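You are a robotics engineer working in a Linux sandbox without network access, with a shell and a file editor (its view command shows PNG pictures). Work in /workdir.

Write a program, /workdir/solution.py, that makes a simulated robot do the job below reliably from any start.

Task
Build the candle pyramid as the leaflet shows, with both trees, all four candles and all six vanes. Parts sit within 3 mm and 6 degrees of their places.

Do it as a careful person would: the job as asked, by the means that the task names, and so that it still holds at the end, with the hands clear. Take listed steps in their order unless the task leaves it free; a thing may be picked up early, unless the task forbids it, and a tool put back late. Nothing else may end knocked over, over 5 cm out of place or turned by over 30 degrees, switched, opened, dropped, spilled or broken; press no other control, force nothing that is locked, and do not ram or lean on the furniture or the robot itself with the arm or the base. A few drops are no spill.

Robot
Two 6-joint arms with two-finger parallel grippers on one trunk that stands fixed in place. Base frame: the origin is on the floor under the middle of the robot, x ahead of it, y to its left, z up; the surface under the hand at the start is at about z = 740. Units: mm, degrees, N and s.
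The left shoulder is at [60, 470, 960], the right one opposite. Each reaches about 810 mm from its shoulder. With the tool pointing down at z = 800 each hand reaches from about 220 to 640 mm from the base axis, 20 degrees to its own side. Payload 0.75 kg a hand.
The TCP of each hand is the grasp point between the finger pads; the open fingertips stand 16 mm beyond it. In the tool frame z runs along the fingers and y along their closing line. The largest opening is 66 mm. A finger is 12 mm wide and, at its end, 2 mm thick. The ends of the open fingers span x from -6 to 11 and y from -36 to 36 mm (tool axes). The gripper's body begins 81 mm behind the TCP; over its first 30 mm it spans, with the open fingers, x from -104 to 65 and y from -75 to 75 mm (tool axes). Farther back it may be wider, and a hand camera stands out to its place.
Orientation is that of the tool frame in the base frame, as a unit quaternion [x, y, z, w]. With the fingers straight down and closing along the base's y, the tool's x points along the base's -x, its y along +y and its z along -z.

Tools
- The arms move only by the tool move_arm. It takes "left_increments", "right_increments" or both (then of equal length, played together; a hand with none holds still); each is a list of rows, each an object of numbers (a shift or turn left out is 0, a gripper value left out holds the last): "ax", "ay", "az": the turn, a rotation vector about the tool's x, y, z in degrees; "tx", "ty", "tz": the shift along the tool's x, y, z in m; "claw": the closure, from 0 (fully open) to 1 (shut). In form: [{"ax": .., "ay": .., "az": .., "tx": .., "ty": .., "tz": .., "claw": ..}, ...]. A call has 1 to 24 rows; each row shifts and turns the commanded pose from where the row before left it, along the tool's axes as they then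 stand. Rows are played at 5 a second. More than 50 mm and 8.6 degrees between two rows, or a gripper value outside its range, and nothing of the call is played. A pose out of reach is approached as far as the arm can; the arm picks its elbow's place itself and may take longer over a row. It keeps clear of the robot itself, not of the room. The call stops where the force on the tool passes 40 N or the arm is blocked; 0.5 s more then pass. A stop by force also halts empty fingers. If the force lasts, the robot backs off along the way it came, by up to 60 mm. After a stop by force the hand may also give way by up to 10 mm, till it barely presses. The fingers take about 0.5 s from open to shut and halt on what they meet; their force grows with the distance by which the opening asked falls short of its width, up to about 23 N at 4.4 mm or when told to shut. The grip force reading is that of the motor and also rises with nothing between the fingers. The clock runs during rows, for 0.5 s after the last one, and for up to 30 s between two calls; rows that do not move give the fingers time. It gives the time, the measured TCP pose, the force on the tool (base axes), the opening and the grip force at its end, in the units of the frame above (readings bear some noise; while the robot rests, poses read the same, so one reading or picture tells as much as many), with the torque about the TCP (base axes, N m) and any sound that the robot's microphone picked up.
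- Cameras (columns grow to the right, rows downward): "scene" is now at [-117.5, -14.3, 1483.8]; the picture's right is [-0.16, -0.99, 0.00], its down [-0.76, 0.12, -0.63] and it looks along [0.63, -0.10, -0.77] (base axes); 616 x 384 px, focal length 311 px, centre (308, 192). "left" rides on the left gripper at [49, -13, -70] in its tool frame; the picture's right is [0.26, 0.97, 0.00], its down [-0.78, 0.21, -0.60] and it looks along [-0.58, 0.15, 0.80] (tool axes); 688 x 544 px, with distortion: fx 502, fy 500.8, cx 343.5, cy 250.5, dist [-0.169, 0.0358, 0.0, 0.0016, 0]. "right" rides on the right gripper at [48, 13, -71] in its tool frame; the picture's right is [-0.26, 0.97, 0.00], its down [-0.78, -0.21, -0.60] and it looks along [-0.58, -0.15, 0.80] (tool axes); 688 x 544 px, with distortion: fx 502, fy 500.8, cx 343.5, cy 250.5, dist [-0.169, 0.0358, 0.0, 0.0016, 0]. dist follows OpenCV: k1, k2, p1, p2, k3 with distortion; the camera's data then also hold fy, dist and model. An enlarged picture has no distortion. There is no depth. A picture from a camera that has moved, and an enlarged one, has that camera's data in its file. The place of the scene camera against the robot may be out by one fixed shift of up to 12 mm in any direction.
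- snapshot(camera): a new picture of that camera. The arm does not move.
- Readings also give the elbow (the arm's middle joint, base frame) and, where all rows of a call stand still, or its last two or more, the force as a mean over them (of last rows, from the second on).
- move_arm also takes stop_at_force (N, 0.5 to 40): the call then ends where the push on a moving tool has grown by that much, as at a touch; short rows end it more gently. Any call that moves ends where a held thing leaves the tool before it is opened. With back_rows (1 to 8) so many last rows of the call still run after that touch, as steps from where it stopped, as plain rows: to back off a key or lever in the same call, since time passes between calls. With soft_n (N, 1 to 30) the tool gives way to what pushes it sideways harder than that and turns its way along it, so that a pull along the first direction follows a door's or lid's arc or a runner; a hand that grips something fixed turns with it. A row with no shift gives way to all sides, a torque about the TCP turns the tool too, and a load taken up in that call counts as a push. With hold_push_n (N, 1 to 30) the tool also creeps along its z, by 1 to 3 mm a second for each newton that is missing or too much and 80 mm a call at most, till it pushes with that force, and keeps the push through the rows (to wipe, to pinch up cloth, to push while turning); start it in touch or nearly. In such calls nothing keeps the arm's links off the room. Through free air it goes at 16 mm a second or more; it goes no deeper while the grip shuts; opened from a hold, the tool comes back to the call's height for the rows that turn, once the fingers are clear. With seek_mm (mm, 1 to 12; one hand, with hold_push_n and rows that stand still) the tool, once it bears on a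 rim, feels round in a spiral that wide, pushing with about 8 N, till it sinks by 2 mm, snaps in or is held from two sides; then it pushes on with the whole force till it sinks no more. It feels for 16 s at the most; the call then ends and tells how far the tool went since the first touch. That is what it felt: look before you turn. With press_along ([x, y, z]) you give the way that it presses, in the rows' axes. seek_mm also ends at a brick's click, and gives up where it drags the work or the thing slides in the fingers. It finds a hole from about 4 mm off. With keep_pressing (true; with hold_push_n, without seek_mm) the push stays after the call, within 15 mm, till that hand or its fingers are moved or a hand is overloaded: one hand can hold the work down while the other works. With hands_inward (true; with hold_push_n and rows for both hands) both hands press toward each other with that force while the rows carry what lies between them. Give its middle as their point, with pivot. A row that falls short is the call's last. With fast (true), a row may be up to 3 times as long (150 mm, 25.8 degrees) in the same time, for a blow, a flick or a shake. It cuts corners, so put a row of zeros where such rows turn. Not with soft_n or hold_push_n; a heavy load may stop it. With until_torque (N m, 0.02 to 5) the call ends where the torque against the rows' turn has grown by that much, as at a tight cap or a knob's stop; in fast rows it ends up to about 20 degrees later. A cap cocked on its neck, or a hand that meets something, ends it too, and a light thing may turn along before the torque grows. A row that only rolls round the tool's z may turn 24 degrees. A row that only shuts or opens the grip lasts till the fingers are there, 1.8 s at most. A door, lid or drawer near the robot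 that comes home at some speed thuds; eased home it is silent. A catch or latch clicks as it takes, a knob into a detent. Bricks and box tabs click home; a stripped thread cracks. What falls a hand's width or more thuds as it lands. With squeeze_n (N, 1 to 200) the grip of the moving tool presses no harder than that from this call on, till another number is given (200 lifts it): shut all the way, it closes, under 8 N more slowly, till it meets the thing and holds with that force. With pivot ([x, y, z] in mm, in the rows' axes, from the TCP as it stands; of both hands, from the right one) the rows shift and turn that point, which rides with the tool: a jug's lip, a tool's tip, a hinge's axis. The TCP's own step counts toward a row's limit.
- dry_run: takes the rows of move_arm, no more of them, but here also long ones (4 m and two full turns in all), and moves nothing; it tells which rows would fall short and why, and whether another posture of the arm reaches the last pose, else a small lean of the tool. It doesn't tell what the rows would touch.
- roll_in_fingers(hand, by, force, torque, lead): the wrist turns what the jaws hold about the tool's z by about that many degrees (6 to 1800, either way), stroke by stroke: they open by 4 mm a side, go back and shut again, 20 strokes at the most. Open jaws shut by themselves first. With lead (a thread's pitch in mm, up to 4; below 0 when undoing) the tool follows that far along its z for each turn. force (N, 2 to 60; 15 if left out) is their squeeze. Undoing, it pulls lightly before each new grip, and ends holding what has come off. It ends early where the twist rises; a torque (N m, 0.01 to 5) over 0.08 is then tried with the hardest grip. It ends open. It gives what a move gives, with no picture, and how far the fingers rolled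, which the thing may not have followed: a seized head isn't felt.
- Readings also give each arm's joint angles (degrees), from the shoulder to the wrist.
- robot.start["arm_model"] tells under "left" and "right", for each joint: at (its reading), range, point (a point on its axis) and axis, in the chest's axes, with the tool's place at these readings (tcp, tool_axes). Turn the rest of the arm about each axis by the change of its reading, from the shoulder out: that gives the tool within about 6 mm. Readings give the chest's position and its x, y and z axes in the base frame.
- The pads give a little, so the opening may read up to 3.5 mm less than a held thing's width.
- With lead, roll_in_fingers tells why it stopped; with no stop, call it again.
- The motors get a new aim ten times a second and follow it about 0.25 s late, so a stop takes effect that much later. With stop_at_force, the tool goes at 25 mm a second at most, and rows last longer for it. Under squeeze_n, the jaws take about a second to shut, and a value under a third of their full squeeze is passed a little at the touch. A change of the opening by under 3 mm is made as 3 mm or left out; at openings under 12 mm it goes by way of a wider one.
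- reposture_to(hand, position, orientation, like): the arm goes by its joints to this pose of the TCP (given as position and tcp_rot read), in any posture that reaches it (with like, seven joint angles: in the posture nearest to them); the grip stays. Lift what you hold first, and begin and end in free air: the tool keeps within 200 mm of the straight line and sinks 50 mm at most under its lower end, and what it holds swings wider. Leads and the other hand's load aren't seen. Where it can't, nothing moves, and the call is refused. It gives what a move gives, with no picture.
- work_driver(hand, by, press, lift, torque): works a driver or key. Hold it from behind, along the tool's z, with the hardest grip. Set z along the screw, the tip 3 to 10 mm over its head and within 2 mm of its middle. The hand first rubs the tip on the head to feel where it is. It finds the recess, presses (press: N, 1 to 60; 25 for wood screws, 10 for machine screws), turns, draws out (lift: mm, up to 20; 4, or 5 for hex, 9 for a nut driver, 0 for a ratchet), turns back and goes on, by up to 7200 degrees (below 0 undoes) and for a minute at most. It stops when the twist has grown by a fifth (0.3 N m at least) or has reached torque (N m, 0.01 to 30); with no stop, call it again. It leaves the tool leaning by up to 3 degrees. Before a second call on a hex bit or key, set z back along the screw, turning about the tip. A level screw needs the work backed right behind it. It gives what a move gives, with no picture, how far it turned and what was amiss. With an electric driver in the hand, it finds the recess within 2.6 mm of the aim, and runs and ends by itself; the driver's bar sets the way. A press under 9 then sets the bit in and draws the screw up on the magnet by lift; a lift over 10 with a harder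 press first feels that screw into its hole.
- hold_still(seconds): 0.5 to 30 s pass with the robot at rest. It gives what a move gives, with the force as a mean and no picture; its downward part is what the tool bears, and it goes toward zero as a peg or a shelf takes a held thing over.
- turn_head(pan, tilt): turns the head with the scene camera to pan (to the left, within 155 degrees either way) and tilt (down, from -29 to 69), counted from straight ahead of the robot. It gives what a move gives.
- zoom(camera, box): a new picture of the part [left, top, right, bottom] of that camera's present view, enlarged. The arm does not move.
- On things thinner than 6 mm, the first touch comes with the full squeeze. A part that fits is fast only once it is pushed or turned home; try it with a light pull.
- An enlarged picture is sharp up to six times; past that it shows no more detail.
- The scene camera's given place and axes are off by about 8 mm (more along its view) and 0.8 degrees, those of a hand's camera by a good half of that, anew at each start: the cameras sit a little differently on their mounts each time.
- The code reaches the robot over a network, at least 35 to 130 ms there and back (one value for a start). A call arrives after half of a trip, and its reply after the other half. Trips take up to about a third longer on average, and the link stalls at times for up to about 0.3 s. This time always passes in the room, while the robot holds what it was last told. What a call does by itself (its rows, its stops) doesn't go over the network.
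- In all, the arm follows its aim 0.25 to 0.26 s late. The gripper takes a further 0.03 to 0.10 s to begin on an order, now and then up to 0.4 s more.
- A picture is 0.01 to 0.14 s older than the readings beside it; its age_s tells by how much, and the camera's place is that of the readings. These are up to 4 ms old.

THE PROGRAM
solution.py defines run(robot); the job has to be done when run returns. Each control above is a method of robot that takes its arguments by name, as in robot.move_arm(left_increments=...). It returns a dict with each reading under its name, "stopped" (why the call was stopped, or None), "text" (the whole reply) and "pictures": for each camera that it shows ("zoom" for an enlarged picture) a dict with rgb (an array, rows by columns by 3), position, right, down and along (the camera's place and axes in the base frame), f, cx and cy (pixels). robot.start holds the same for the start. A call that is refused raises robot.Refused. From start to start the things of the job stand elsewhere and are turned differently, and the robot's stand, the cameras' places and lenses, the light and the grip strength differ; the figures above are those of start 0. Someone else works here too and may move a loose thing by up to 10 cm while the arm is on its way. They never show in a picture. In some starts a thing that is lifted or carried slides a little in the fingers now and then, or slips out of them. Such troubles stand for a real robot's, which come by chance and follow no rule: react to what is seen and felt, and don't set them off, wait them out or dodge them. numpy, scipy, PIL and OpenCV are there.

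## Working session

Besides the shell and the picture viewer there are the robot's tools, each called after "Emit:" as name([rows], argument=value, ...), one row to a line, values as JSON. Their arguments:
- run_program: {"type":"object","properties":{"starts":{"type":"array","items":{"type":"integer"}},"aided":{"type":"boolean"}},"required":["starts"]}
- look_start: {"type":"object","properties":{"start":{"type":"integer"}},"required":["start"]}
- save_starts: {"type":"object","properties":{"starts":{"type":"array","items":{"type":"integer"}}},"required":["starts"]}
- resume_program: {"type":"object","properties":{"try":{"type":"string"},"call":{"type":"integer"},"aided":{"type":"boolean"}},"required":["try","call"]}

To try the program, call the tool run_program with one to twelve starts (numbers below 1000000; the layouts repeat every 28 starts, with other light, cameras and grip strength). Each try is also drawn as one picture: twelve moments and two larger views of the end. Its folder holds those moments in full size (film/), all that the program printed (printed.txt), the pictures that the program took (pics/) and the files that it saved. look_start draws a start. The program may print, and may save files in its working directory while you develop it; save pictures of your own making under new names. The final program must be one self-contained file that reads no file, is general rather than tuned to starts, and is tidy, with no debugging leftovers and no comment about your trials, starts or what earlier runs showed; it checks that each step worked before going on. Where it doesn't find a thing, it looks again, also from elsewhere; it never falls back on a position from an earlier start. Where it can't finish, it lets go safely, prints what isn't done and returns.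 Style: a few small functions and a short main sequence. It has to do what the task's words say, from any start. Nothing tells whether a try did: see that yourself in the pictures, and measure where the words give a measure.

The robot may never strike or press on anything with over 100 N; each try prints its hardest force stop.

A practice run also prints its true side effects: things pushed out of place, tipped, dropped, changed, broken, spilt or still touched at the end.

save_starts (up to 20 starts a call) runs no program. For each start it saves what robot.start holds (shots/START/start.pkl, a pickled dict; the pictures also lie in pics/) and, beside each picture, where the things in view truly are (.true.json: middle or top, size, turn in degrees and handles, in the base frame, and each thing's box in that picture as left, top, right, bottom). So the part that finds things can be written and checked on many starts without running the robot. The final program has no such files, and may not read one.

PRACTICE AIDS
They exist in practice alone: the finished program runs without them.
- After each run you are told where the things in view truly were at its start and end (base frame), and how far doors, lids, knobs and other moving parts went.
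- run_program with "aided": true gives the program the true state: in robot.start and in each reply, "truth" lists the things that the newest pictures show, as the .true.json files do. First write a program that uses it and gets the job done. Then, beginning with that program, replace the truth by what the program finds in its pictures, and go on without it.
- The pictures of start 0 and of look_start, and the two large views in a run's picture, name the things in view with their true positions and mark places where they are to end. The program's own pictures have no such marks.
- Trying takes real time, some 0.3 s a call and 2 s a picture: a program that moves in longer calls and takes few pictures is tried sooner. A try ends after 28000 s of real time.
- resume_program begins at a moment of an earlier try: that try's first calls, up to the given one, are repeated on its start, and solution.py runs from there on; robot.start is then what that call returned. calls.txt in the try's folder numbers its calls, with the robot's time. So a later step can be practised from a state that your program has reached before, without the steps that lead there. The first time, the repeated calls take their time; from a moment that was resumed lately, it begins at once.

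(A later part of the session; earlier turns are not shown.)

```bash
cd /workdir && cat src/f_arm.py src/g_route.py
```

```text
# ---------------------------------------------------------------- arms

WIDEST = 66.0


def gripper_bodies(opening, parent=None):
    return [Body("palm", SHAPES["palm"], np.eye(4), parent),
            Body("finger", SHAPES["left finger"], shift(y=opening / 2), parent),
            Body("finger", SHAPES["right finger"], shift(y=-opening / 2), parent)]


class Stance(Frame):
    """A hand as it stood at one reading, with its camera and its gripper."""

    def __init__(self, arm, joints, opening):
        super().__init__(np.eye(4))
        self.arm, self.joints, self.drift = arm, joints, arm.stance.drift if arm.stance else np.zeros(6)
        self.camera = Frame(arm.mount, self)
        self.gripper = gripper_bodies(opening, self)
        poses = arm.true.links(joints + arm.errors)
        self.bodies = self.gripper + [Body("link", SHAPES["upper arm"], poses[1]), Body("link", SHAPES["forearm"], poses[2])]
        self.update()

    def update(self):
        self.local = nudged(self.arm.true.tool(self.joints + self.arm.errors), self.drift)
        self.camera.local = self.arm.mount


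class Friction:
    """Learns how far each joint trails its command.

    The lag is a sum of an unknown offset of the commanded pose, a sag under the arm's weight, half of
    the friction's band against the way that the joint moves, and a rest that changes with the posture.
    """
    NOISE = np.array([0.06, 0.09, 0.16, 0.17, 0.15, 0.18])

    def __init__(self, linkage, joints):
        self.linkage, self.anchor = linkage, linkage.tool(joints)[:3, 3]
        self.state = np.r_[np.zeros(6), np.ones(7), np.zeros(6)]
        self.doubt = np.diag(np.r_[3, 3, 10, 1, 1, 0.4, 0.1, np.full(6, 0.15), self.NOISE / 2] ** 2)

    def terms(self, q, ways):
        poses = self.linkage.links(q)
        masses = [poses[2][:3, 3], poses[3][:3, 3], carry(poses[6], [-15, 0, -110]), poses[6][:3, 3]]
        elbow, wrist, hand, tool = (self.linkage.jacobian(q, point) for point in masses)
        weight = elbow[2] * [0, 0.033, 0, 0, 0, 0] + wrist[2] * [0, 0.116, 0.116, 0, 0, 0] + 0.163 * hand[2]
        band = np.abs(weight) * [0, 0.3, 0.15, 0, 0, 0] + [0.14, 0.05, 0.18, 0.16, 0.2, 0.15]
        return np.c_[np.linalg.solve(tool, lever(masses[3] - self.anchor)), weight * [0, 0.48, 0.26, 1.74, 1.14, 0],
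                     np.diag(ways * band), np.eye(6)]

    def lag(self, q, ways):
        return self.terms(q, ways) @ self.state

    def learn(self, q, ways, lag, travel):
        fading = np.exp(-0.03 - travel / 20)
        self.state[-6:] *= fading
        self.doubt[-6:] *= fading
        self.doubt[:, -6:] *= fading
        self.doubt[-6:, -6:] += np.diag((1 - fading ** 2) * (0.7 * self.NOISE) ** 2)
        for terms, seen, noise, way in zip(self.terms(q, ways), lag, self.NOISE, ways):
            surprise, variance = seen - terms @ self.state, terms @ self.doubt @ terms + noise ** 2
            gain = abs(way) * self.doubt @ terms / max(variance, surprise ** 2 / 4)
            self.state += gain * surprise
            self.doubt -= np.outer(gain, terms @ self.doubt)


class Arm:
    """Knows where its hand truly is, and leads it there against the friction in the joints."""

    def __init__(self, robot, side, reply, shot):
        self.robot, self.side = robot, side
        self.load = self.stance = self.other = None
        self.nominal, self.true, self.errors = Linkage(side), Linkage(side), np.zeros(6)
        self.mount = inverse(self.nominal.tool(self.nominal.read(reply))) @ camera_pose(shot)
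        self.note(reply)
        self.start_afresh()

    def start_afresh(self):
        """Takes the present pose for the commanded one, which the robot does not tell."""
        self.command, self.friction = self.stance.joints, Friction(self.nominal, self.stance.joints)

    @property
    def pose(self):
        return self.stance.pose

    @property
    def joints(self):
        return self.stance.joints + self.errors

    def note(self, reply):
        self.opening, self.force = reply[self.side + "_opening"], np.array(reply[self.side + "_contact_force"])
        self.stance = Stance(self, self.nominal.read(reply), self.opening)
        if self.load is not None:
            self.load.parent = self.stance

    def joints_at(self, poses):
        """The true joint angles that put the hand at poses near its present one."""
        spin = Rotation.from_rotvec(-self.stance.drift[3:], degrees=True).as_matrix()
        poses = np.array(poses)
        poses[..., :3, :3], poses[..., :3, 3] = spin @ poses[..., :3, :3], poses[..., :3, 3] - self.stance.drift[:3]
        return self.true.joints_for(poses)

    def rows_to(self, command, stride, ease=False):
        way = np.linspace(self.command, command, 7)
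        poses = self.nominal.tool(way)
        steps = np.array([offset(b, a) for a, b in zip(poses, poses[1:])])
        count = int(6 * max(np.linalg.norm(steps[:, :3], axis=1).max() / stride,
                            np.linalg.norm(steps[:, 3:], axis=1).max() / 7.5, np.abs(way[1] - way[0]).max() / 11)) + 1
        shares = np.r_[np.arange(count), [count - 0.45, count - 0.15] if ease and count > 1 else [], count] / count
        poses, self.command = self.nominal.tool(way[0] + shares[:, None] * (command - way[0])), command
        steps = [offset(inverse(a) @ b, np.eye(4)) / [1000, 1000, 1000, 1, 1, 1] for a, b in zip(poses, poses[1:])]
        return [dict(zip(("tx", "ty", "tz", "ax", "ay", "az"), step.tolist())) for step in steps]

    def play(self, rows):
        for first in range(0, len(rows), 24):
            reply = self.robot.move_arm(**{self.side + "_increments": rows[first:first + 24]})
            self.note(reply)
            self.other.note(reply)
            if reply["stopped"]:
                self.start_afresh()
                raise Trouble(f"the {self.side} arm was stopped: {reply['stopped']}")

    def follow(self, path, free=True, stride=42.0):
        """Goes through joint angles. In free air it learns how the joints trail."""
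        if not np.isfinite(path).all():
            raise Trouble(f"the {self.side} arm cannot reach there")
        rows, start = [], self.stance.joints
        last, path = start, np.array(path) - self.errors
        for k, joints in enumerate(path):
            ways = np.sign(joints - last) * (np.abs(joints - last) > (0.025, 0.025, 0.04, 0.1, 0.1, 0.1))
            rows += self.rows_to(joints + self.friction.lag(joints, ways), stride, k == len(path) - 1)
            last = np.where(ways, joints, last)
        self.play(rows + [{}, {}])
        if free:
            now = self.stance.joints
            self.friction.learn(now, ways, self.command - now, np.abs(now - start).max())

    def line(self, goal, stride=8.0, free=True):
        """Goes straight to a pose near by."""
        step = offset(goal, self.pose)
        count = int(max(np.linalg.norm(step[:3]) / stride, np.linalg.norm(step[3:]) / 4)) + 1
        self.follow(self.joints_at([nudged(self.pose, step * (k + 1) / count) for k in range(count)]), free)

    def miss(self, goal, point=(0, 0, 0)):
        """The nudge about a point of the hand that is still wanting."""
        return offset(goal @ shift(*point), self.pose @ shift(*point))

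    def settle(self, goal, point=(0, 0, 0), slack=(1.0, 1.0, 1.2), free=True):
        """Goes to a pose near by, and again if a point of the hand misses its place by more than the slack."""
        for _ in range(4):
            self.line(goal, free=free)
            if np.linalg.norm(self.miss(goal, point)[:3] / slack) < 1:
                break

    def feed(self, goal, way, point=(0, 0, 0), give=3.8):
        """Steps along a way, where the hand or its load may meet something; gives how far short it stays."""
        aim = self.miss(goal, point)[:3] @ way
        for step in itertools.chain((3, 2.5, 2.5), itertools.repeat(4)):
            aim = max(aim - step, 0)
            self.line(shift(*-way * aim) @ goal, free=False)
            short = self.miss(goal, point)[:3] @ way
            print(f"      feed aim {aim:.1f} miss {self.miss(goal, point).round(1)} F {self.force}")  #D
            if short - aim > give:
                self.line(shift(*-way * (short - 1)) @ goal, free=False)
            if short - aim > give or not aim:
                return short

    def open_to(self, opening):
        self.play([{"claw": float(np.clip(1 - opening / WIDEST, 0, 1))}])


class Calibration:
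    """The errors of an arm's joint readings, its camera's mount and its shoulder, as the unknown of a fit."""
    covariance = block_diag(2.5 ** 2 * np.eye(6), spread(3.5, 0.5), spread(3.5, [0.3, 0.3, 0.01]))

    def __init__(self, arm):
        self.arm, self.home, self.stances = arm, arm.mount, {}

    def add(self, stance, camera, doubt):
        """Takes in where the camera was found to be at one more stance."""
        self.stances[stance] = camera, np.diag(doubt ** -2.0)
        for _ in range(3):
            normal = np.linalg.inv(self.covariance)
            push = -normal @ self.strain()
            for each, (seen, weight) in self.stances.items():
                each.update()
                slopes = self.effect(each)
                normal += slopes.T @ weight @ slopes
                push += slopes.T @ weight @ offset(seen, each.camera.pose)
            self.move(np.linalg.solve(normal, push))

    def effect(self, stance):
        """The nudge of the camera at a stance for a unit of each error."""
        eye, axes, linkage = stance.camera.position, stance.pose[:3, :3], self.arm.true
        return np.c_[linkage.jacobian(stance.joints + self.arm.errors, eye), block_diag(axes, axes),
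                     lever(eye - linkage.shoulder[:3, 3])]

    def strain(self):
        arm = self.arm
        return np.r_[arm.errors, offset(arm.mount, self.home), offset(arm.true.shoulder, arm.nominal.shoulder)]

    def slopes(self, outline):
        stance = outline.picture.camera.parent
        if stance not in self.stances:
            return np.zeros((len(outline.points), len(self.covariance)))
        return outline.gradient(stance.camera) @ self.effect(stance)

    def move(self, step):
        arm = self.arm
        arm.errors, arm.mount = arm.errors + step[:6], nudged(arm.mount, step[6:12])
        arm.true.shoulder = nudged(arm.true.shoulder, step[12:])
        for stance in {*self.stances, arm.stance}:
            stance.update()


class Drift:
    """What is left of the error of one stance, as the unknown of a fit."""

    def __init__(self, stance, covariance):
        self.stance, self.covariance = stance, covariance

    def strain(self):
        return self.stance.drift

    def slopes(self, outline):
        return outline.gradient(self.stance)

    def move(self, step):
        self.stance.drift = self.stance.drift + step
        self.stance.update()


# ---------------------------------------------------------------- moving without touching

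def finger_balls():
    """Balls (x, y, z, radius) that fill a finger."""
    balls, z = [], 14.5
    while z > -70:
        left, right, inner, outer = (np.interp(z, FINGER[:, 0], column) for column in FINGER[:, 1:].T)
        radius = (outer - inner) / 2
        count = int((right - left - 2 * radius) / max(1.4 * radius, 3)) + 2
        balls += [(x, inner + radius, z, radius) for x in np.linspace(left + radius, right - radius, count)]
        z -= max(1.1 * radius, 3)
    return np.array(balls)


FINGER_BALLS = finger_balls()
PALM_BALLS = np.array([*((x, y, -86, 18) for x in (-8, 8) for y in np.linspace(-63, 63, 7)),
                       *((x, y, -83, 15) for x in (32, 52) for y in (-13, 13)),
                       (-12, 0, -110, 36), (0, 0, -150, 39), (0, 0, -195, 40), (-60, 0, -120, 31), (-90, 0, -114, 31)])
HAND_BALLS = np.vstack([FINGER_BALLS, FINGER_BALLS * [1, -1, 1, 1], PALM_BALLS])
SPREADING = np.outer(np.repeat([0.5, -0.5, 0], [len(FINGER_BALLS), len(FINGER_BALLS), len(PALM_BALLS)]), [0, 1, 0, 0])
FOREARM_BALLS = np.array([(0, 0, z, 44) for z in range(60, 281, 44)])


def hand_balls(opening):
    return HAND_BALLS + np.multiply.outer(opening, SPREADING)


def body_balls(body, pose):
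    """Small balls that cover a body at a pose."""
    axes = [np.linspace(a, b, int((b - a) / 7) + 2) for a, b in zip(body.corners.min(0) + 2, body.corners.max(0) - 2)]
    points = np.stack(np.meshgrid(*axes), -1).reshape(-1, 3)
    points = points[np.min([solid.distance(points) for solid in body.solids], 0) < 2]
    return np.c_[carry(pose, points), np.full(len(points), 2.5)]


def room_at(arm, joints, balls, obstacles, limit=15.0):
    """The free room round the balls of a hand and its forearm, for each set of joint angles."""
    poses = arm.true.links(joints)
    return np.minimum(gaps(obstacles, poses[-1], balls, limit), gaps(obstacles, poses[2], FOREARM_BALLS, limit))


def awkwardness(joints):
    """Grows from zero as joints come near the ends of their ranges; endless beyond them."""
    spare = np.minimum(joints - LOWEST_JOINTS, HIGHEST_JOINTS - joints)
    cost = np.sum(np.maximum(1 - spare / [20, 8, 22, 70, 22, 50], 0) ** 2, -1)
    return np.where(np.all(spare > 0, -1), cost, np.inf)


def ways_round(start, goal):
    """Paths in joint angles: the straight one, then ever higher and more crooked ones."""
    yield [goal]
    rise, chance = np.array([0, -1.0, 0, 0, 0, 0]), np.random.default_rng(0)
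    for lift in (5, 10, 17, 25, 35):
        yield [(start + goal) / 2 + lift * rise, goal]
        yield [start + lift * rise, goal]
        yield [goal + lift * rise, goal]
        yield [start + lift * rise, goal + lift * rise, goal]
    for wide in np.linspace(5, 30, 60):
        yield [*(q + 20 * rise + wide * chance.normal(size=6) * [0.5, 0.5, 0.7, 1, 1, 1] for q in (start, goal)), goal]


def route(arm, start, goal, balls, obstacles, margin):
    """A path that keeps the margin from all obstacles, except as far as its ends are nearer to them."""
    ends = room_at(arm, np.array([start, goal]), balls, obstacles, margin)
    for path in ways_round(start, goal):
        if len(path) > 1 and not np.isfinite(awkwardness(np.array(path[:-1]))).all():
            continue
        steps = np.vstack([np.linspace(a, b, int(np.abs(b - a) @ [10, 10, 8, 4, 4, 2] / 14) + 2)
                           for a, b in zip([start, *path], path)])
        tips = arm.true.tool(steps)[:, :3, 3]
        needed = np.minimum(*(end - 2 + 0.3 * np.linalg.norm(tips - tip, axis=1) for end, tip in zip(ends, tips[[0, -1]])))
        needed = np.minimum(needed, margin - 0.1)
        if all(np.all(room_at(arm, steps[k::4], balls, obstacles, margin) >= needed[k::4]) for k in range(min(4, len(steps)))):
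            return path
    raise Trouble(f"there is no free way for the {arm.side} arm")


def viewpoints(arm, point, distance, obstacles, margin):
    """Joint angles with free room round them from which the hand's camera looks at a point."""
    cameras = chain(shift(*point), turn("z", np.arange(0, 360, 24)), turn("y", 180 - np.array([8, 22, 36, 50])),
                    turn("z", np.arange(0, 360, 30)), turn("x", 4) @ shift(z=-distance))
    joints = arm.true.joints_for(cameras @ inverse(arm.mount))
    joints = joints[awkwardness(joints) < 0.25]
    return joints[room_at(arm, joints, hand_balls(WIDEST), obstacles, margin) >= margin] if len(joints) else joints
```

```bash
cd /workdir && cat src/h_world.py src/i_find.py
```

```text
# ---------------------------------------------------------------- the world as the cameras see it

TABLE_COLOUR = np.array([68.0, 104.0, 95.0])
FLAT = spread([8, 8, 0.6], [0.15, 0.15, 3])
FACING = turn("z", np.arange(-120, -59, 4))
LANDMARKS = "base", "rack", "tray", "candle", "post", "shaft"


def table_gain(rgb):
    """What a camera's colours must be multiplied by so that the table has its true colour, if it is in view."""
    pixels = rgb[::3, ::3].reshape(-1, 3).astype(float)
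    light, red, blue = tones(pixels).T
    table = (light > 3.9) & (red < -0.2) & (red > -0.75) & (blue < 0.12) & (blue > -0.35)
    return TABLE_COLOUR / np.median(pixels[table], 0) if table.mean() > 0.06 else None


class World:
    """The robot and all that it knows of the things on the table."""

    def __init__(self, robot):
        self.robot, reply = robot, robot.turn_head(pan=0, tilt=50)
        self.arms = [Arm(robot, side, reply, self.shoot(side)) for side in SIDES]
        self.arms[0].other, self.arms[1].other = self.arms[::-1]
        self.view = self.shoot("scene")
        self.head = Frame(camera_pose(self.view))
        self.gains = {name: [] for name in ("scene", *SIDES)}
        self.trunk, self.things, self.top = Body("trunk", SHAPES["trunk"], np.eye(4)), [], None

    def shoot(self, camera):
        return self.robot.snapshot(camera=camera)["pictures"][camera]

    def add(self, name, pose, parent=None):
        self.things.append(Body(name, SHAPES[name], pose, parent))
        return self.things[-1]

    def all(self, *names):
        return [thing for thing in self.things if thing.name in names]

    def one(self, name):
        return self.all(name)[0]

    def fixed(self, *left_out):
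        return [thing for thing in self.things if thing not in left_out] + [self.trunk]

    def obstacles(self, arm):
        return self.fixed(arm.load) + arm.other.stance.bodies

    def develop(self, name, shot, camera, wide=True):
        gain = table_gain(shot["rgb"]) if wide and len(self.gains[name]) < 9 else None
        self.gains[name] += [] if gain is None else [gain]
        return Picture(shot, camera, np.median(self.gains[name] or [np.ones(3)], 0),
                       [body for arm in self.arms for body in (arm.stance.gripper if name == arm.side else arm.stance.bodies)])

    def hand_picture(self, arm):
        return self.develop(arm.side, self.shoot(arm.side), arm.stance.camera)

    def zoom(self, middle, f):
        """An enlarged shot of the scene camera round a direction, given as its slopes."""
        size = np.array(self.view["rgb"].shape[1::-1])
        half = size / 2 * max(self.view["f"] / f, 1 / 6)
        centre = np.clip(np.array([self.view["cx"], self.view["cy"]]) + self.view["f"] * np.array(middle), half, size - half)
        return self.robot.zoom(camera="scene", box=np.rint([*centre - half, *centre + half]).astype(int).tolist())["pictures"]["zoom"]

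    def scene_picture(self, point, height):
        """A picture of the scene camera that shows so many mm round a point."""
        seen = carry(inverse(self.head.pose), point)
        shot = self.zoom(seen[:2] / seen[2], len(self.view["rgb"]) * np.linalg.norm(seen) / height)
        return self.develop("scene", shot, Frame(inverse(camera_pose(self.view)) @ camera_pose(shot), self.head), False)

    def survey(self):
        """A sharp picture of the whole table, put together from enlarged ones."""
        def lens(f, cx, cy, **_):
            return np.array([[f, 0, cx - 0.5], [0, f, cy - 0.5], [0, 0, 1]])

        whole = dict(f=1100.0, cx=1090.0, cy=370.0, rgb=np.zeros((720, 2180, 3), np.uint8))
        tiles = [self.zoom((u, v), 1250) for u in (-0.7, -0.235, 0.235, 0.7) for v in (-0.16, 0.13)]
        for shot in [self.shoot("scene"), *tiles]:
            warp = lens(**shot) @ (inverse(camera_pose(shot)) @ camera_pose(self.view))[:3, :3] @ np.linalg.inv(lens(**whole))
            cv2.warpPerspective(shot["rgb"], warp, (2180, 720), whole["rgb"], cv2.INTER_LINEAR | cv2.WARP_INVERSE_MAP,
                                cv2.BORDER_TRANSPARENT)
        return self.develop("scene", whole, self.head)

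    def travel(self, arm, joints, margin=25.0):
        balls = hand_balls(arm.opening)
        if arm.load is not None:
            balls = np.vstack([balls, body_balls(arm.load, arm.load.local)])
        path = route(arm, arm.joints, joints, balls, self.obstacles(arm), margin)
        arm.stance.drift = np.zeros(6)
        arm.follow(path, stride=42.0 if arm.load is None else 28.0)

    def park(self, arm):
        joints = arm.true.joints_for(shift(280, -540 * SIDES[arm.side], 1100) @ turn("y", 180))
        if np.abs(joints - arm.joints).max() > 6:
            self.travel(arm, joints)


def table_top(picture):
    """The outline of the table."""
    table = cv2.morphologyEx(np.uint8(picture.chances()[..., FLOOR] > 0.5), cv2.MORPH_OPEN, np.ones((7, 7)))
    contour = max(cv2.findContours(table, cv2.RETR_EXTERNAL, cv2.CHAIN_APPROX_SIMPLE)[0], key=cv2.contourArea)
    return picture.on_level(cv2.convexHull(contour)[:, 0], TABLE)


def find_fixture(world, search, name, turns):
    """Finds one of the large things that stand flat on the table."""
    body = Body(name, SHAPES[name], np.eye(4))
    found = []
    for seed in search.seeds(body.solids[0].material, 45, 3):
        found += search.poses(body, turns, np.r_[seed[:2], TABLE], 150, 1)
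    if not found:
        raise Trouble(f"the {name} is not in sight")
    return found


def set_down(world, picture, name, pose):
    body = world.add(name, pose)
    return agreement(fit([picture], [body], world.things, [Loose(body, FLAT)], (14, 8, 4, 2)))[0]


def find_fixtures(world, picture):
    """Finds the base, the leaflet and the two boards, with the parts that stand in the rack's holders."""
    world.top = table_top(picture)
    search = Search(picture, [], 3, world.top)
    for name, turns in (("base", turn("z", np.arange(0, 180, 4))), ("leaflet", FACING)):
        set_down(world, picture, name, max(find_fixture(world, search, name, turns), key=lambda entry: entry[0])[1])
        search.explain(world.things[-1])
    boards = [(score, pose, name) for name in ("rack", "tray") for score, pose in find_fixture(world, search, name, FACING)]
    pairs = [(a, b) for a in boards for b in boards
             if a[2] == "rack" and b[2] == "tray" and np.linalg.norm(a[1][:3, 3] - b[1][:3, 3]) > 240]
    if not pairs:
        raise Trouble("the boards are not in sight")
    for _, pose, name in max(pairs, key=lambda pair: pair[0][0] + pair[1][0]):
        set_down(world, picture, name, pose)
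    rack, = world.all("rack")
    for name, holders in (("candle", CANDLE_HOLDERS), ("post", POST_HOLDERS), ("shaft", [SHAFT_HOLDER])):
        for at in holders:
            world.add(name, shift(*at, 8.0), rack)


def absorb_view(world, calibration):
    """Takes a picture with a hand whose place is still in doubt, and improves the arm's calibration with it."""
    arm, first, landmarks = calibration.arm, len(calibration.stances) < 3, world.all(*LANDMARKS)
    picture, stance = world.hand_picture(arm), arm.stance
    outlines = [Outline(picture, body, world.things) for body in landmarks if in_view(picture, body)]
    stance.camera.pose = nudged(stance.camera.pose, line_up(picture, outlines, *((75, 7) if first else (30, 2)))[0])
    loose = Loose(stance.camera, spread(15, 3))
    share, count = agreement(fit([picture], landmarks, world.things, [loose], (12, 8, 4, 2)))
    if share > 0.45 and count > 60:
        calibration.add(stance, stance.camera.pose, np.r_[1.5, 1.5, 1.5, 0.25, 0.25, 0.25] + loose.doubt)
        return [picture]
    stance.update()
    return []


def look_around(world, calibration):
    """Looks at the base and the nearer board from many sides."""
    arm, (base,), pictures, used = calibration.arm, world.all("base"), [], [calibration.arm.joints]
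    board = min(world.all("rack", "tray"), key=lambda body: np.linalg.norm(body.centre - arm.true.shoulder[:3, 3]))
    between = (base.centre + board.centre) / 2
    for point in [base.centre, between, base.centre, board.centre, between] * 3:
        choices = viewpoints(arm, point, 330, world.obstacles(arm), 70 if len(pictures) < 3 else 45)
        if len(choices) and len(pictures) < 9:
            novelty = np.linalg.norm((choices[:, None] - used) * [1, 1.5, 1.5, 1, 1, 0.5], axis=2).min(1)
            used.append(choices[np.argmax(novelty)])
            world.travel(arm, used[-1], 45)
            pictures += absorb_view(world, calibration)
    world.park(arm)
    if len(pictures) < 4:
        raise Trouble(f"the {arm.side} camera does not see the base")
    return pictures


def reconcile(world, calibrations, pictures):
    """Fits both arms, the scene camera and the fixtures to all pictures, trusting the arms' model more and more."""
    drifts = []
    for calibration in calibrations:
        for stance, (camera, _) in calibration.stances.items():
            drifts.append(Drift(stance, None))
            drifts[-1].move(offset(camera @ inverse(stance.camera.local), stance.pose))
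    unknowns = [*calibrations, *drifts, Loose(world.head, spread(12, 1)),
                *(Loose(body, FLAT) for body in world.all("base", "rack", "tray"))]
    for looseness, width in ((4, 18), (4, 10), (1.5, 6), (0.6, 4), (0.25, 3), (0.25, 2)):
        for drift in drifts:
            drift.covariance = spread(looseness, looseness / 5)
        outlines = fit(pictures, world.all(*LANDMARKS), world.things, unknowns, [width])
    return outlines, unknowns


def calibrate(world, survey):
    """Learns where the hands and the cameras truly are."""
    calibrations = [Calibration(arm) for arm in world.arms]
    return reconcile(world, calibrations, [survey] + [p for each in calibrations for p in look_around(world, each)])


# ---------------------------------------------------------------- finding loose parts

COUNTS = {"turntable": 1, "hub": 1, "beam": 1, "tree": 2, "candle": 4, "post": 2, "shaft": 1, "vane": 6}
# For each part: its telling material, the size of that patch, and the least area in mm2 that it must explain.
LOOKS = {"turntable": (WHITE, 25, 1500), "hub": (WOOD, 14, 700), "beam": (RED, 12, 900), "tree": (GREEN, 8, 200),
         "candle": (RED, 7, 150), "post": (WOOD, 9, 400), "shaft": (PALE, 7, 300), "vane": (PALE, 12, 450)}


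def attitudes(name):
    """Turns that cover the ways in which a part may stand or lie."""
    if name == "vane":
        return chain(turn("z", np.arange(0, 360, 12)), turn("y", [-22, 0, 22]), turn("x", np.arange(13, 360, 30)))
    if name == "beam":
        return chain(turn("z", np.arange(0, 180, 5)), turn("x", [0, 45, 90, 135]))
    return np.r_[turn("y", [0, 180]), chain(turn("z", np.arange(0, 360, 12)), turn("y", [15, 50, 90, 115]))]


def guesses(search, body, seeds, count):
    """Likely poses of a body near some seeds, with the area that each explains."""
    axes = "xyz" if body.name in ("vane", "beam") else "xy"
    return [search.polish(body, pose, axes) for seed in seeds
            for _, pose in search.poses(body, attitudes(body.name), seed, 0.7 * body.radius, count)]


def find_parts(world, picture, name, count):
    """Adds up to so many parts of a kind to the world, where the picture shows something unexplained."""
    material, size, least = LOOKS[name]
    search, body = Search(picture, world.things + picture.grippers, 2, world.top), Body(name, SHAPES[name], np.eye(4))
    found, poses = [], []
    for _ in range(2):
        if len(found) < count:
            poses += [pose for _, pose in guesses(search, body, search.seeds(material, size, count - len(found) + 3), 2)]
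        while poses and len(found) < count:
            area, pose = max((search.match(body, pose, 4) for pose in poses), key=lambda entry: entry[0])
            if area < least:
                break
            found.append(world.add(name, pose))
            found[-1].area = area
            search.explain(found[-1])
    return found


def triangulate(searches, body, pose, reach):
    """The pose shifted to where the sight lines of its best matches in several pictures meet."""
    centre = carry(pose, body.middle)
    normal, push = 0.01 * np.eye(3), np.zeros(3)
    for search in searches:
        area, matched = search.match(body, pose, reach)
        if area > LOOKS[body.name][2] / 3:
            there = carry(matched, body.middle)
            sight = unit(there - search.picture.camera.position)
            across = np.eye(3) - np.outer(sight, sight)
            normal, push = normal + across, push + across @ (there - centre)
    return shift(*np.linalg.solve(normal, push)) @ pose


def merit(searches, body, outlines):
    """How well a body explains the pictures, by the area that it covers and the edges that it follows."""
    total = sum(search.match(body, body.pose, 0)[0] for search in searches) / 8
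    for outline in outlines:
        share, hits = agreement([outline])
        total += outline.spacing * (hits - 0.5 * (hits / share - hits if hits else np.sum(~outline.hidden)))
    return total


def identify(world, part, pictures, poses=()):
    """Finds the pose of a part that lies about where it was thought to, whichever way up it is."""
    others = [thing for thing in world.things if thing is not part]
    searches = [Search(p, others + p.grippers, max(1, round(p.scale(part.centre) * 1.4))) for p in pictures if in_view(p, part)]
    poses, results = [part.pose, *poses], []
    for search in searches:
        eye = search.picture.camera.position
        ray = unit(part.centre - eye)[None]
        poses += [pose for _, pose in guesses(search, part, eye + ray * cast(search.grounds, eye, ray)[0], 4)]
    for pose in poses:
        part.pose = triangulate(searches, part, triangulate(searches, part, pose, 25), 8)
        outlines = fit(pictures, [part], others, [Loose(part, spread(8, 12))], (8, 5, 3, 2))
        results.append((merit(searches, part, outlines), part.pose, agreement(outlines)[0]))
    part.results = results
    _, part.pose, share = max(results, key=lambda entry: entry[0])
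    return share
```

```bash
cd /workdir && cat src/j_plan.py src/k_skills.py
```

```text
# ---------------------------------------------------------------- choosing grips

STANDOFF, PASSING = 50.0, 3.0
ROUND = turn("z", np.arange(0, 360, 15))
EITHER_WAY = turn("z", [0, 180])


def round_grips(height, leans, bearings=0):
    """Grips across a round section, with the hand leaning from its axis."""
    return chain(turn("z", bearings), shift(z=height), turn("y", 180 - np.array(leans)), EITHER_WAY)


def flat_grips(places, tips, leans):
    """Grips on two faces, with the fingertips at some height along the z of each place."""
    leans = np.array(leans)
    heights = tips + 15.5 * np.cos(np.radians(leans)) + 2.5 * np.abs(np.sin(np.radians(leans)))
    return chain(places, shift(z=heights) @ turn("y", 180 - leans), EITHER_WAY)


def grip_families(name):
    """The turns that leave a part the same, and its grips as poses of the hand, width and drawback."""
    leans, steep = np.arange(0, 121, 15), np.arange(-60, 61, 15)
    if name == "turntable":
        rims = chain(turn("z", np.arange(0, 180, 30)), shift(52, 0, 3) @ turn("y", 90) @ turn("z", 90))
        return EITHER_WAY, [(round_grips(37, leans[:6], np.arange(0, 180, 15)), 22, 0),
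                            (flat_grips(rims, -22, [-30, 0, 30]), 6, 1)]
    if name == "hub":
        rims = chain(turn("z", [0, 30]), shift(29, 0, 13.5) @ turn("y", 90) @ turn("z", 90))
        return ROUND[::4], [(round_grips(43, leans[:3], [0, 15, 30, 45]), 17.8, 0),
                            (round_grips(40, leans[3:6], [0, 15, 30, 45]), 17.8, 0),
                            (flat_grips(rims, -17, [-30, 0, 30]), 27, 1), (round_grips(6, [135, 160, 180], [0, 30]), 58, 2)]
    if name == "beam":
        return chain(EITHER_WAY, shift(z=6) @ turn("x", [0, 180]) @ shift(z=-6)), [
            (flat_grips(shift(x), tips, steep), 26, x / 100 + tips / 8) for x in (0, 25, 50) for tips in (0, 3)]
    if name == "vane":
        blade = shift(z=6.6) @ turn("x", 28 + 90)
        return np.eye(4)[None], [
            *((flat_grips(shift(x, 0, 6.6) @ turn("x", [roll, roll + 180]), tips, steep), width, 0.6 + tips / 12)
              for roll, width in ((0, 11.8), (90, 13.2)) for x in (4, 11, 19) for tips in (-7, -3.5, -1)),
            *((chain(blade @ shift(80), turn("y", np.arange(150, 391, 20)), shift(z=-depth), EITHER_WAY), 2.7, depth / 30)
              for depth in (2, 14))]
    sections = {"tree": [(19, 28, 0.1), (33, 24, 0), (47, 18, 0.6), (6, 20, 1)],
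                "candle": [(12, 13.8, 0.2), (30, 13.8, 0.1), (50, 13.8, 0)],
                "post": [(10.5, 19.4, 0.3), (88, 19.4, 0)],
                "shaft": [(35, 12, 0.2), (65, 12, 0.1), (96, 12, 0), (114, 8, 0.4)]}
    return ROUND, [(round_grips(height, leans), width, drawback) for height, width, drawback in sections[name]]


def crowding(room, least):
    """The cost of coming so near to something."""
    return np.where(room > least, 2.5 * np.maximum(1 - (room - least) / 8, 0) ** 3, np.inf)


@functools.cache
class Grips:
    """All ways to hold a kind of part, as poses of the hand in the part's frame."""

    def __init__(self, name):
        self.symmetries, families = grip_families(name)
        poses = np.vstack([family[0] for family in families])
        widths, drawbacks = (np.concatenate([np.full(len(f[0]), f[k], float) for f in families]) for k in (1, 2))
        part, back = [Body(name, SHAPES[name], np.eye(4))], shift(z=-np.arange(0, 50, 8.0))[:, None]
        fits = gaps(part, poses, hand_balls(widths), 2, -np.inf) > -0.4
        fits &= gaps(part, poses @ back, hand_balls(widths + 8), 3, -np.inf).min(0) > 1.5
        self.poses, self.widths, self.drawbacks = poses[fits], widths[fits], drawbacks[fits]
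        self.turned = self.symmetries[:, None] @ self.poses

    def passing_from(self, grip, width):
        """For each turn and grip, the cost of taking the part so from a hand that holds it."""
        takers = inverse(grip) @ self.turned
        cost = np.where(takers[..., 2, 2] < 0.5, PASSING + 2 * np.maximum(takers[..., 2, 2], 0) + self.drawbacks, np.inf)
        cost[np.linalg.norm(takers[..., :3, 3], axis=-1) < 18] = np.inf
        ok = np.isfinite(cost)
        balls = hand_balls(np.broadcast_to(self.widths + 12, ok.shape)[ok])
        room = gaps(gripper_bodies(width + 10), takers[ok], balls, 30, -np.inf)
        cost[ok] += crowding(room / 2.5, 1.5)
        return cost

    def passing(self):
        return np.array([self.passing_from(grip, width).min(0) for grip, width in zip(self.poses, self.widths)])


def station(arm, hands, widths, rise, obstacles):
    """The cost of gripping or letting go at each pose of the hand, and the best opening for it."""
    stops = np.stack([hands, hands @ shift(z=-18), hands @ shift(z=-STANDOFF), shift(z=rise / 2) @ hands, shift(z=rise) @ hands])
    joints = arm.true.joints_for(stops)
    strain, widths = 2 * awkwardness(joints).max(0), np.broadcast_to(widths, hands.shape[:-2])
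    ok, costs, margins = np.isfinite(strain), [], np.array([16.0, 8.0])
    for margin, drawback in zip(margins, (0, 0.7)):
        costs.append(strain + drawback)
        room = room_at(arm, joints[:, ok], hand_balls(np.minimum(widths[ok] + margin, WIDEST)), obstacles, 9).min(0)
        costs[-1][ok] += crowding(room, 0.8)
    return np.min(costs, 0), np.minimum(widths + margins[np.argmin(costs, 0)], WIDEST)


def onward_costs(world, part, seats, rise, passes):
    """For each arm and grip, the cost of getting the part into a seat with up to so many passes between the hands."""
    grips = Grips(part.name)
    hands = chain(seats, grips.symmetries)[:, None] @ grips.poses
    costs = {arm: station(arm, hands, grips.widths, rise, world.fixed(part))[0].min(0) for arm in world.arms}
    for _ in range(passes):
        costs = {arm: np.minimum(costs[arm], (grips.passing + costs[arm.other]).min(1)) for arm in world.arms}
    return costs


def pick_options(world, part, onward):
    """The best way for each arm to pick a part up: its cost, the arm, the grip, its width and the opening."""
    grips, options = Grips(part.name), []
    for arm in world.arms:
        cost, openings = station(arm, part.pose @ grips.turned, grips.widths, 35, world.fixed(part))
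        cost = cost + grips.drawbacks + onward[arm]
        best = np.unravel_index(cost.argmin(), cost.shape)
        options.append((cost[best], arm, grips.turned[best], grips.widths[best[1]], openings[best]))
    return options


# ---------------------------------------------------------------- looking closely

SIGHT_LINE = np.array([(0, 0, z, 8.0) for z in range(40, 200, 12)])
IN_FINGERS = spread([2.5, 0.5, 2.5], [1.2, 6, 1.2])


def zoom_on(world, part):
    return world.scene_picture(part.centre, 3.2 * part.radius + 60)


def look_at(world, part, earlier):
    """A picture of a part by a free hand, from a side that the earlier pictures did not see."""
    sides, options = np.array([picture.camera.position for picture in earlier]) - part.centre, []
    for arm in (arm for arm in world.arms if arm.load is None):
        joints = viewpoints(arm, part.centre, 240, world.fixed(), 30)
        cameras = arm.true.tool(joints) @ arm.mount
        novelty = angle_between((cameras[:, :3, 3] - part.centre)[:, None], sides).min(1, initial=45)
        hidden = gaps(world.fixed(part), cameras, SIGHT_LINE, 5) < 0
        far = np.linalg.norm(part.centre - arm.true.shoulder[:3, 3])
        cost = awkwardness(joints) + np.abs(joints - arm.joints).mean(1) / 60 - novelty / 20 + 2 * hidden + far / 150
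        options += [(cost.min(), arm, joints[cost.argmin()])] if len(cost) else []
    if not options:
        raise Trouble(f"no hand can look at the {part.name}")
    _, arm, joints = min(options, key=lambda option: option[0])
    world.park(arm.other)
    arm.open_to(WIDEST)
    world.travel(arm, joints)
    return world.hand_picture(arm)


def locate(world, part):
    """Looks at a part from several sides till its pose is sure; gives the pictures, or nothing if it is not there."""
    pictures = [zoom_on(world, part)]
    for _ in range(3):
        pictures.append(look_at(world, part, pictures))
        share = identify(world, part, pictures)
        print(f"   locate {part.name} share {share:.2f} at {part.centre.round(1)} tilt {angle_between(part.pose[:3, 2], UP):.0f}")  #D
        if share > 0.72:
            return pictures
    return pictures if share > 0.5 else []


def in_fingers(arm, looseness=1.0):
    """The held part as the unknown of a fit: it may slide and swivel between the pads."""
    spin = lever(arm.load.position - arm.stance.position) @ block_diag(*[arm.pose[:3, :3]] * 2)
    return Loose(arm.load, looseness ** 2 * spin @ IN_FINGERS @ spin.T)


def check_grip(world, arm):
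    """Measures how the part sits in the fingers."""
    part, before = arm.load, arm.load.local
    pictures = [world.hand_picture(arm), zoom_on(world, part)]
    loose = [in_fingers(arm), Loose(pictures[1].camera, spread(0.01, 0.08))]
    share, count = agreement(fit(pictures, [part], world.things, loose, (20, 10, 5, 3)))
    print(f"   in hand share {share:.2f} n {count} moved {offset(part.local @ inverse(before), np.eye(4)).round(1)} opening {arm.opening}")  #D
    if share < 0.45:
        raise Trouble(f"the {part.name} is not in the hand as it should be")


# ---------------------------------------------------------------- picking and placing

def grasp(world, arm, part, grip, width):
    """Goes in from the standoff and shuts the fingers on the part."""
    goal = part.pose @ grip
    arm.line(goal @ shift(z=-9))
    if arm.feed(goal, goal[:3, 2]) > 3:
        raise Trouble(f"the fingers are blocked on their way to the {part.name}")
    arm.open_to(0)
    print(f"   grasp miss {arm.miss(goal).round(1)} opening {arm.opening} width {width}")  #D
    if not width - 5 < arm.opening < width + 3:
        raise Trouble(f"the fingers did not close on the {part.name} as expected")
    actual = inverse(part.pose) @ arm.pose
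    actual = grip @ shift(*(inverse(grip) @ actual)[:3, 3] * [1, 0, 1])
    arm.load, part.parent, part.local = part, arm.stance, inverse(actual)


def pick(world, arm, part, grip, width, opening, pictures):
    world.park(arm.other)
    world.travel(arm, arm.true.joints_for(part.pose @ grip @ shift(z=-STANDOFF)))
    picture = world.hand_picture(arm)
    before = part.pose
    outlines = fit(pictures + [picture], [part], world.things, [Loose(part, spread(4, 4))], (12, 6, 3))
    share = agreement([outline for outline in outlines if outline.picture is picture])[0]
    print(f"   standoff share {share:.2f} moved {offset(part.pose, before).round(1)}")  #D
    if share < 0.4:
        raise Trouble(f"the {part.name} is no longer where it was")
    arm.open_to(opening)
    grasp(world, arm, part, grip, width)
    arm.line(shift(z=35) @ arm.pose, stride=4.0, free=False)
    check_grip(world, arm)


def place_options(world, arm, seats, rise):
    """The cheapest way to set the held part into one of the seats: its cost, the seat, the part's turn, the opening."""
    part = arm.load
    turns = Grips(part.name).symmetries
    hands = np.array([seat.pose for seat in seats])[:, None] @ turns @ inverse(part.local)
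    cost, openings = station(arm, hands, arm.opening + 2, rise, world.fixed(part))
    best = np.unravel_index(cost.argmin(), cost.shape)
    return cost[best], seats[best[0]], turns[best[1]], openings[best]


def aim(world, arm, seat):
    """Measures the held part against its seat, with the hand's camera and the scene camera."""
    part, before = arm.load, arm.load.local
    pictures = [world.hand_picture(arm), world.scene_picture((part.centre + seat.position) / 2, 200)]
    bodies = [part] + [thing for thing in world.things if thing.rides_on(world.one("base"))]
    loose = [in_fingers(arm, 0.7), Drift(arm.stance, spread(1.0, 0.15)), Loose(pictures[1].camera, spread(0.01, 0.08))]
    outlines = fit(pictures, bodies, world.things, loose, (12, 6, 3, 2))
    share, count = agreement(outlines, part)
    print(f"   aim share {share:.2f} n {count} all {agreement(outlines)[0]:.2f} moved {offset(part.local @ inverse(before), np.eye(4)).round(1)} drift {arm.stance.drift.round(2)} scene {loose[2].strain()[3:].round(2)}")  #D
    if share < 0.45:
        raise Trouble(f"the {part.name} is not in the hand as it should be")


def let_go(world, arm, opening):
    arm.load.ride_on(None)
    arm.load = None
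    arm.open_to(opening)
    arm.line(arm.pose @ shift(z=-STANDOFF), stride=6.0, free=False)


def place(world, arm, seat, spin, opening, depth):
    part = arm.load
    part.local = part.local @ inverse(spin)
    world.park(arm.other)
    world.travel(arm, arm.true.joints_for(shift(z=depth + 20) @ seat.pose @ inverse(part.local)))
    aim(world, arm, seat)
    goal, way = seat.pose @ inverse(part.local), -seat.pose[:3, 2]
    arm.line(shift(*-way * (depth + 9)) @ goal)
    left = arm.feed(goal, way, part.local[:3, 3], guided=depth - 2)
    print(f"   placed, left {left:.1f} miss {arm.miss(goal, part.local[:3, 3]).round(1)}")  #D
    let_go(world, arm, opening)
    pictures = [world.hand_picture(arm), zoom_on(world, part)]
    bodies = [part] + [thing for thing in world.things if thing.rides_on(world.one("base"))]
    loose = [Loose(part, spread(3, 3)), Drift(arm.stance, spread(1.0, 0.15)), Loose(pictures[1].camera, spread(0.01, 0.08))]
    outlines = fit(pictures, bodies, world.things, loose, (12, 6, 3, 2))
    print(f"   after release share {agreement(outlines, part)[0]:.2f} off seat {offset(part.pose, seat.pose).round(1)}")  #D
    part.ride_on(seat.parent)
```

```bash
cd /workdir; cat dev/rec.py dev/t_first.py; ls dev; cat dev/b4.py | head -60
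```

```text
# ---- dev recorder
import pickle as _pk, time as _tm, traceback as _tb
np.set_printoptions(precision=2,suppress=True,linewidth=220)
class Rec:
    def __init__(s,robot):
        s._r=robot; s.start=robot.start; s.Refused=robot.Refused; s.log=[s._strip('start',{},robot.start)]; s.tag=None
    def _strip(s,name,k,r):
        d={a:b for a,b in r.items() if a!='pictures'}
        if r.get('pictures'): d['pictures']={c:{**p,'rgb':cv2.imencode('.png',p['rgb'],[cv2.IMWRITE_PNG_COMPRESSION,1])[1].tobytes()} for c,p in r['pictures'].items()}
        d['call']=name; d['args']=k; d['tag']=getattr(s,'tag',None) if 'tag' in s.__dict__ else None; return d
    def __getattr__(s,name):
        def f(**k):
            r=getattr(s._r,name)(**k); s.log.append(s._strip(name,k,r)); return r
        return f
    def save(s): _pk.dump(s.log,open('log.pkl','wb'))
def recorded(fn):
    def run(robot):
        r=Rec(robot); t=_tm.process_time()
        try: fn(r)
        except Exception: _tb.print_exc(file=__import__('sys').stdout)
        finally: r.save(); print('calls',len(r.log),'cpu',round(_tm.process_time()-t))
    return run
def dump_state(w,name):
    idx={id(b):i for i,b in enumerate(w.things)}
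    st=dict(call=len(w.robot.log)-1+getattr(w,'call0',0),head=w.head.pose,gains=w.gains,top=w.top,view={k:v for k,v in w.view.items() if k!='rgb'},size=w.view['rgb'].shape,
      arms={a.side:dict(errors=a.errors,mount=a.mount,shoulder=a.true.shoulder,command=a.command,fs=a.friction.state,fd=a.friction.doubt,fa=a.friction.anchor,load=idx.get(id(a.load)),reply=None) for a in w.arms},
      reply={k:v for k,v in [d for d in w.robot.log if 'left_position' in d][-1].items() if k!='pictures'},
      things=[(b.name,b.pose,idx.get(id(b.parent)),{k:v for k,v in b.__dict__.items() if k in('seated',)}) for b in w.things])
    _pk.dump(st,open(f'state_{name}.pkl','wb')); print('STATE',name,'call',st['call'])
def restore_state(robot,st):
    w=World.__new__(World); w.robot=robot; w.call0=st['call']; w.head=Frame(st['head']); w.gains=st['gains']; w.top=st['top']; w.view={**st['view'],'rgb':np.zeros(st['size'],np.uint8)}
    w.trunk=Body("trunk",SHAPES["trunk"],np.eye(4)); w.things=[]; w.arms=[]
    for n,P,_,ex in st['things']: w.add(n,P).__dict__.update(ex)
    for b,t in zip(w.things,st['things']):
        if t[2] is not None: b.ride_on(w.things[t[2]])
    for side,d in st['arms'].items():
        a=Arm(robot,side,st['reply'],dict(position=[0,0,0],right=[1,0,0],down=[0,1,0],along=[0,0,1])); a.errors,a.mount,a.true.shoulder=d['errors'],d['mount'],d['shoulder']; a.note(st['reply'])
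        w.arms.append(a)
        if 'fa' in d: a.command=d['command']; a.friction.state,a.friction.doubt,a.friction.anchor=d['fs'],d['fd'],d['fa']
        if d['load'] is not None: a.load=w.things[d['load']]; a.load.ride_on(a.stance)
    w.arms[0].other,w.arms[1].other=w.arms[::-1]
    return w
def run(robot):
    w=World(robot)
    for a in w.arms:
        a.follow([a.joints+[0,-10,0,0,0,0],a.true.joints_for(shift(280, -540 * SIDES[a.side], 1100) @ turn("y", 180))])
    p=w.survey(); find_fixtures(w,p); o,U=calibrate(w,p); print(agreement(o))
    p=w.survey()
    for n in ('turntable','hub','beam','tree','vane'): print(n,len(find_parts(w,p,n,COUNTS[n])))
    dump_state(w,'found')
    base=w.one('base')
    def job(part,seat,depth):
        print(part.name); pics=locate(w,part)
        onward=onward_costs(w,part,seat.pose,depth+20,0); opt=min(pick_options(w,part,onward),key=lambda o:o[0])
        print('   pick',round(opt[0],2),opt[1].side,'lean',angle_between(opt[2][:3,2],-UP).round(),opt[2][:3,3].round(),opt[3:])
        pick(w,opt[1],part,*opt[2:],pics); c,seat,spin,op=place_options(w,opt[1],[seat],depth+20); print('   place',round(c,2),op)
        place(w,opt[1],seat,spin,op,depth)
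    job(w.one('turntable'),Frame(shift(z=22)@turn('z',90),base),18); dump_state(w,'turntable')
    job(w.all('post')[0],Frame(shift(75,0,20),base),16)
    job(w.all('candle')[0],Frame(shift(70.7,70.7,22),base),13.5)
b1.py
b2.py
b3.py
b4.py
c5.py
c6.py
c7.pkl
c7.py
c8.py
c9.py
cal1.pkl
cal1.py
cal2.py
cal3.py
cal4.pkl
cal4.py
col1.py
dv.py
env.py
f1.py
f2.py
fit_base.py
g1.pkl
g1.py
g2.pkl
g2.py
g3.pkl
g3.py
head0.pkl
head18.pkl
head7.pkl
hull.pkl
hull.py
hull2.py
hull3.py
lf.py
lf2.py
lib0.py
mont.py
mos.py
off.py
ov.py
p1.py
rec.py
s.py
se1.py
se2.py
sf.py
t1.py
t_arm.py
t_cal.py
t_ctl.py
t_first.py
t_fr.py
v1.py
v2.py
v3.py
v4.py
vane.pkl
vane2.pkl
from f2 import *
def base(R=125,h1=10,r2=120.5,h2=15,r1=123.5,top=18):
    return [Lathe(BASE,[(0,0),(R,0),(R,h1),(r1,h2),(r2,top),(0,top)]),rod(BRASS,11.8,top,21.1),Lathe(WALL,[(0,top),(3,top),(3,38.5),(2.2,39.3),(0,39.3)]),
      *(Lathe(PALE,[(0,top),(4,top),(4,34.6),(3,35.6),(0,35.6)],(s*75,0)) for s in (1,-1)),
      *(Lathe(BRASS,[(0,top),(16.8,top),(16.8,21.1),(10.5,21.1),(10.5,35.6),(9,35.6),(7.5,34),(7.5,21),(0,21)],(70.75*a,70.75*b)) for a in (1,-1) for b in (1,-1))]
def hub(R=29,h=27,kr=8.9,k1=45.2,k2=49.8,r2=6.4,top=51,ch=1): return [Lathe(WOOD,[(0,0),(R,0),(R,h-ch),(R-ch,h),(0,h)]),Lathe(RED,[(0,h),(kr,h),(kr,k1),(r2,k2),(0,top)])]
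for name in RUNS[int(sys.argv[1])::2][:4]:
    w,sv,pics=calrun(name); B=w.things[0]; lm=w.all(*LANDMARKS); T=truth(int(name.split('start')[1]))
    pics=[p for p in pics if agreement(fit([p],lm,w.things,[Drift(p.camera.parent,spread(.3,.06))],(3,)))[0]>.6]
    P,o=shape_fit(base,dict(R=125,h1=10,r2=120.5,h2=15,r1=123.5,top=18),[B],pics+[sv],[B],{B:spread([2,2,1],[.05,.05,1])},fixed=('h2',),rounds=5,width=3,sig=1.5); print('   base z',B.position[2].round(1),round(agreement(o)[0],2))
    t=[x for x in T if x['name']=='fan hub'][0]
    if t['tilt']: continue
    H=w.add('hub',[P for n,P in pickle.load(open(f'/workdir/runs/{name}/loose.pkl','rb')) if n=='hub'][0]); p=best_view(w,pics,H,sv)
    if p is None: continue
    identify(w,H,[p,sv]); H.pose=shift(*H.position[:2],t['foot_top_z'][0]+.3)
    P,o=shape_fit(hub,dict(R=29,h=27,kr=8.9,k1=45.2,k2=49.8,r2=6.4,top=51,ch=1),[H],pics+[sv],[H]+w.all('candle','post','shaft'),{H:spread([2,2,.01],[.01,.01,.01])},fixed=('ch',),rounds=5,width=4,sig=2)
```

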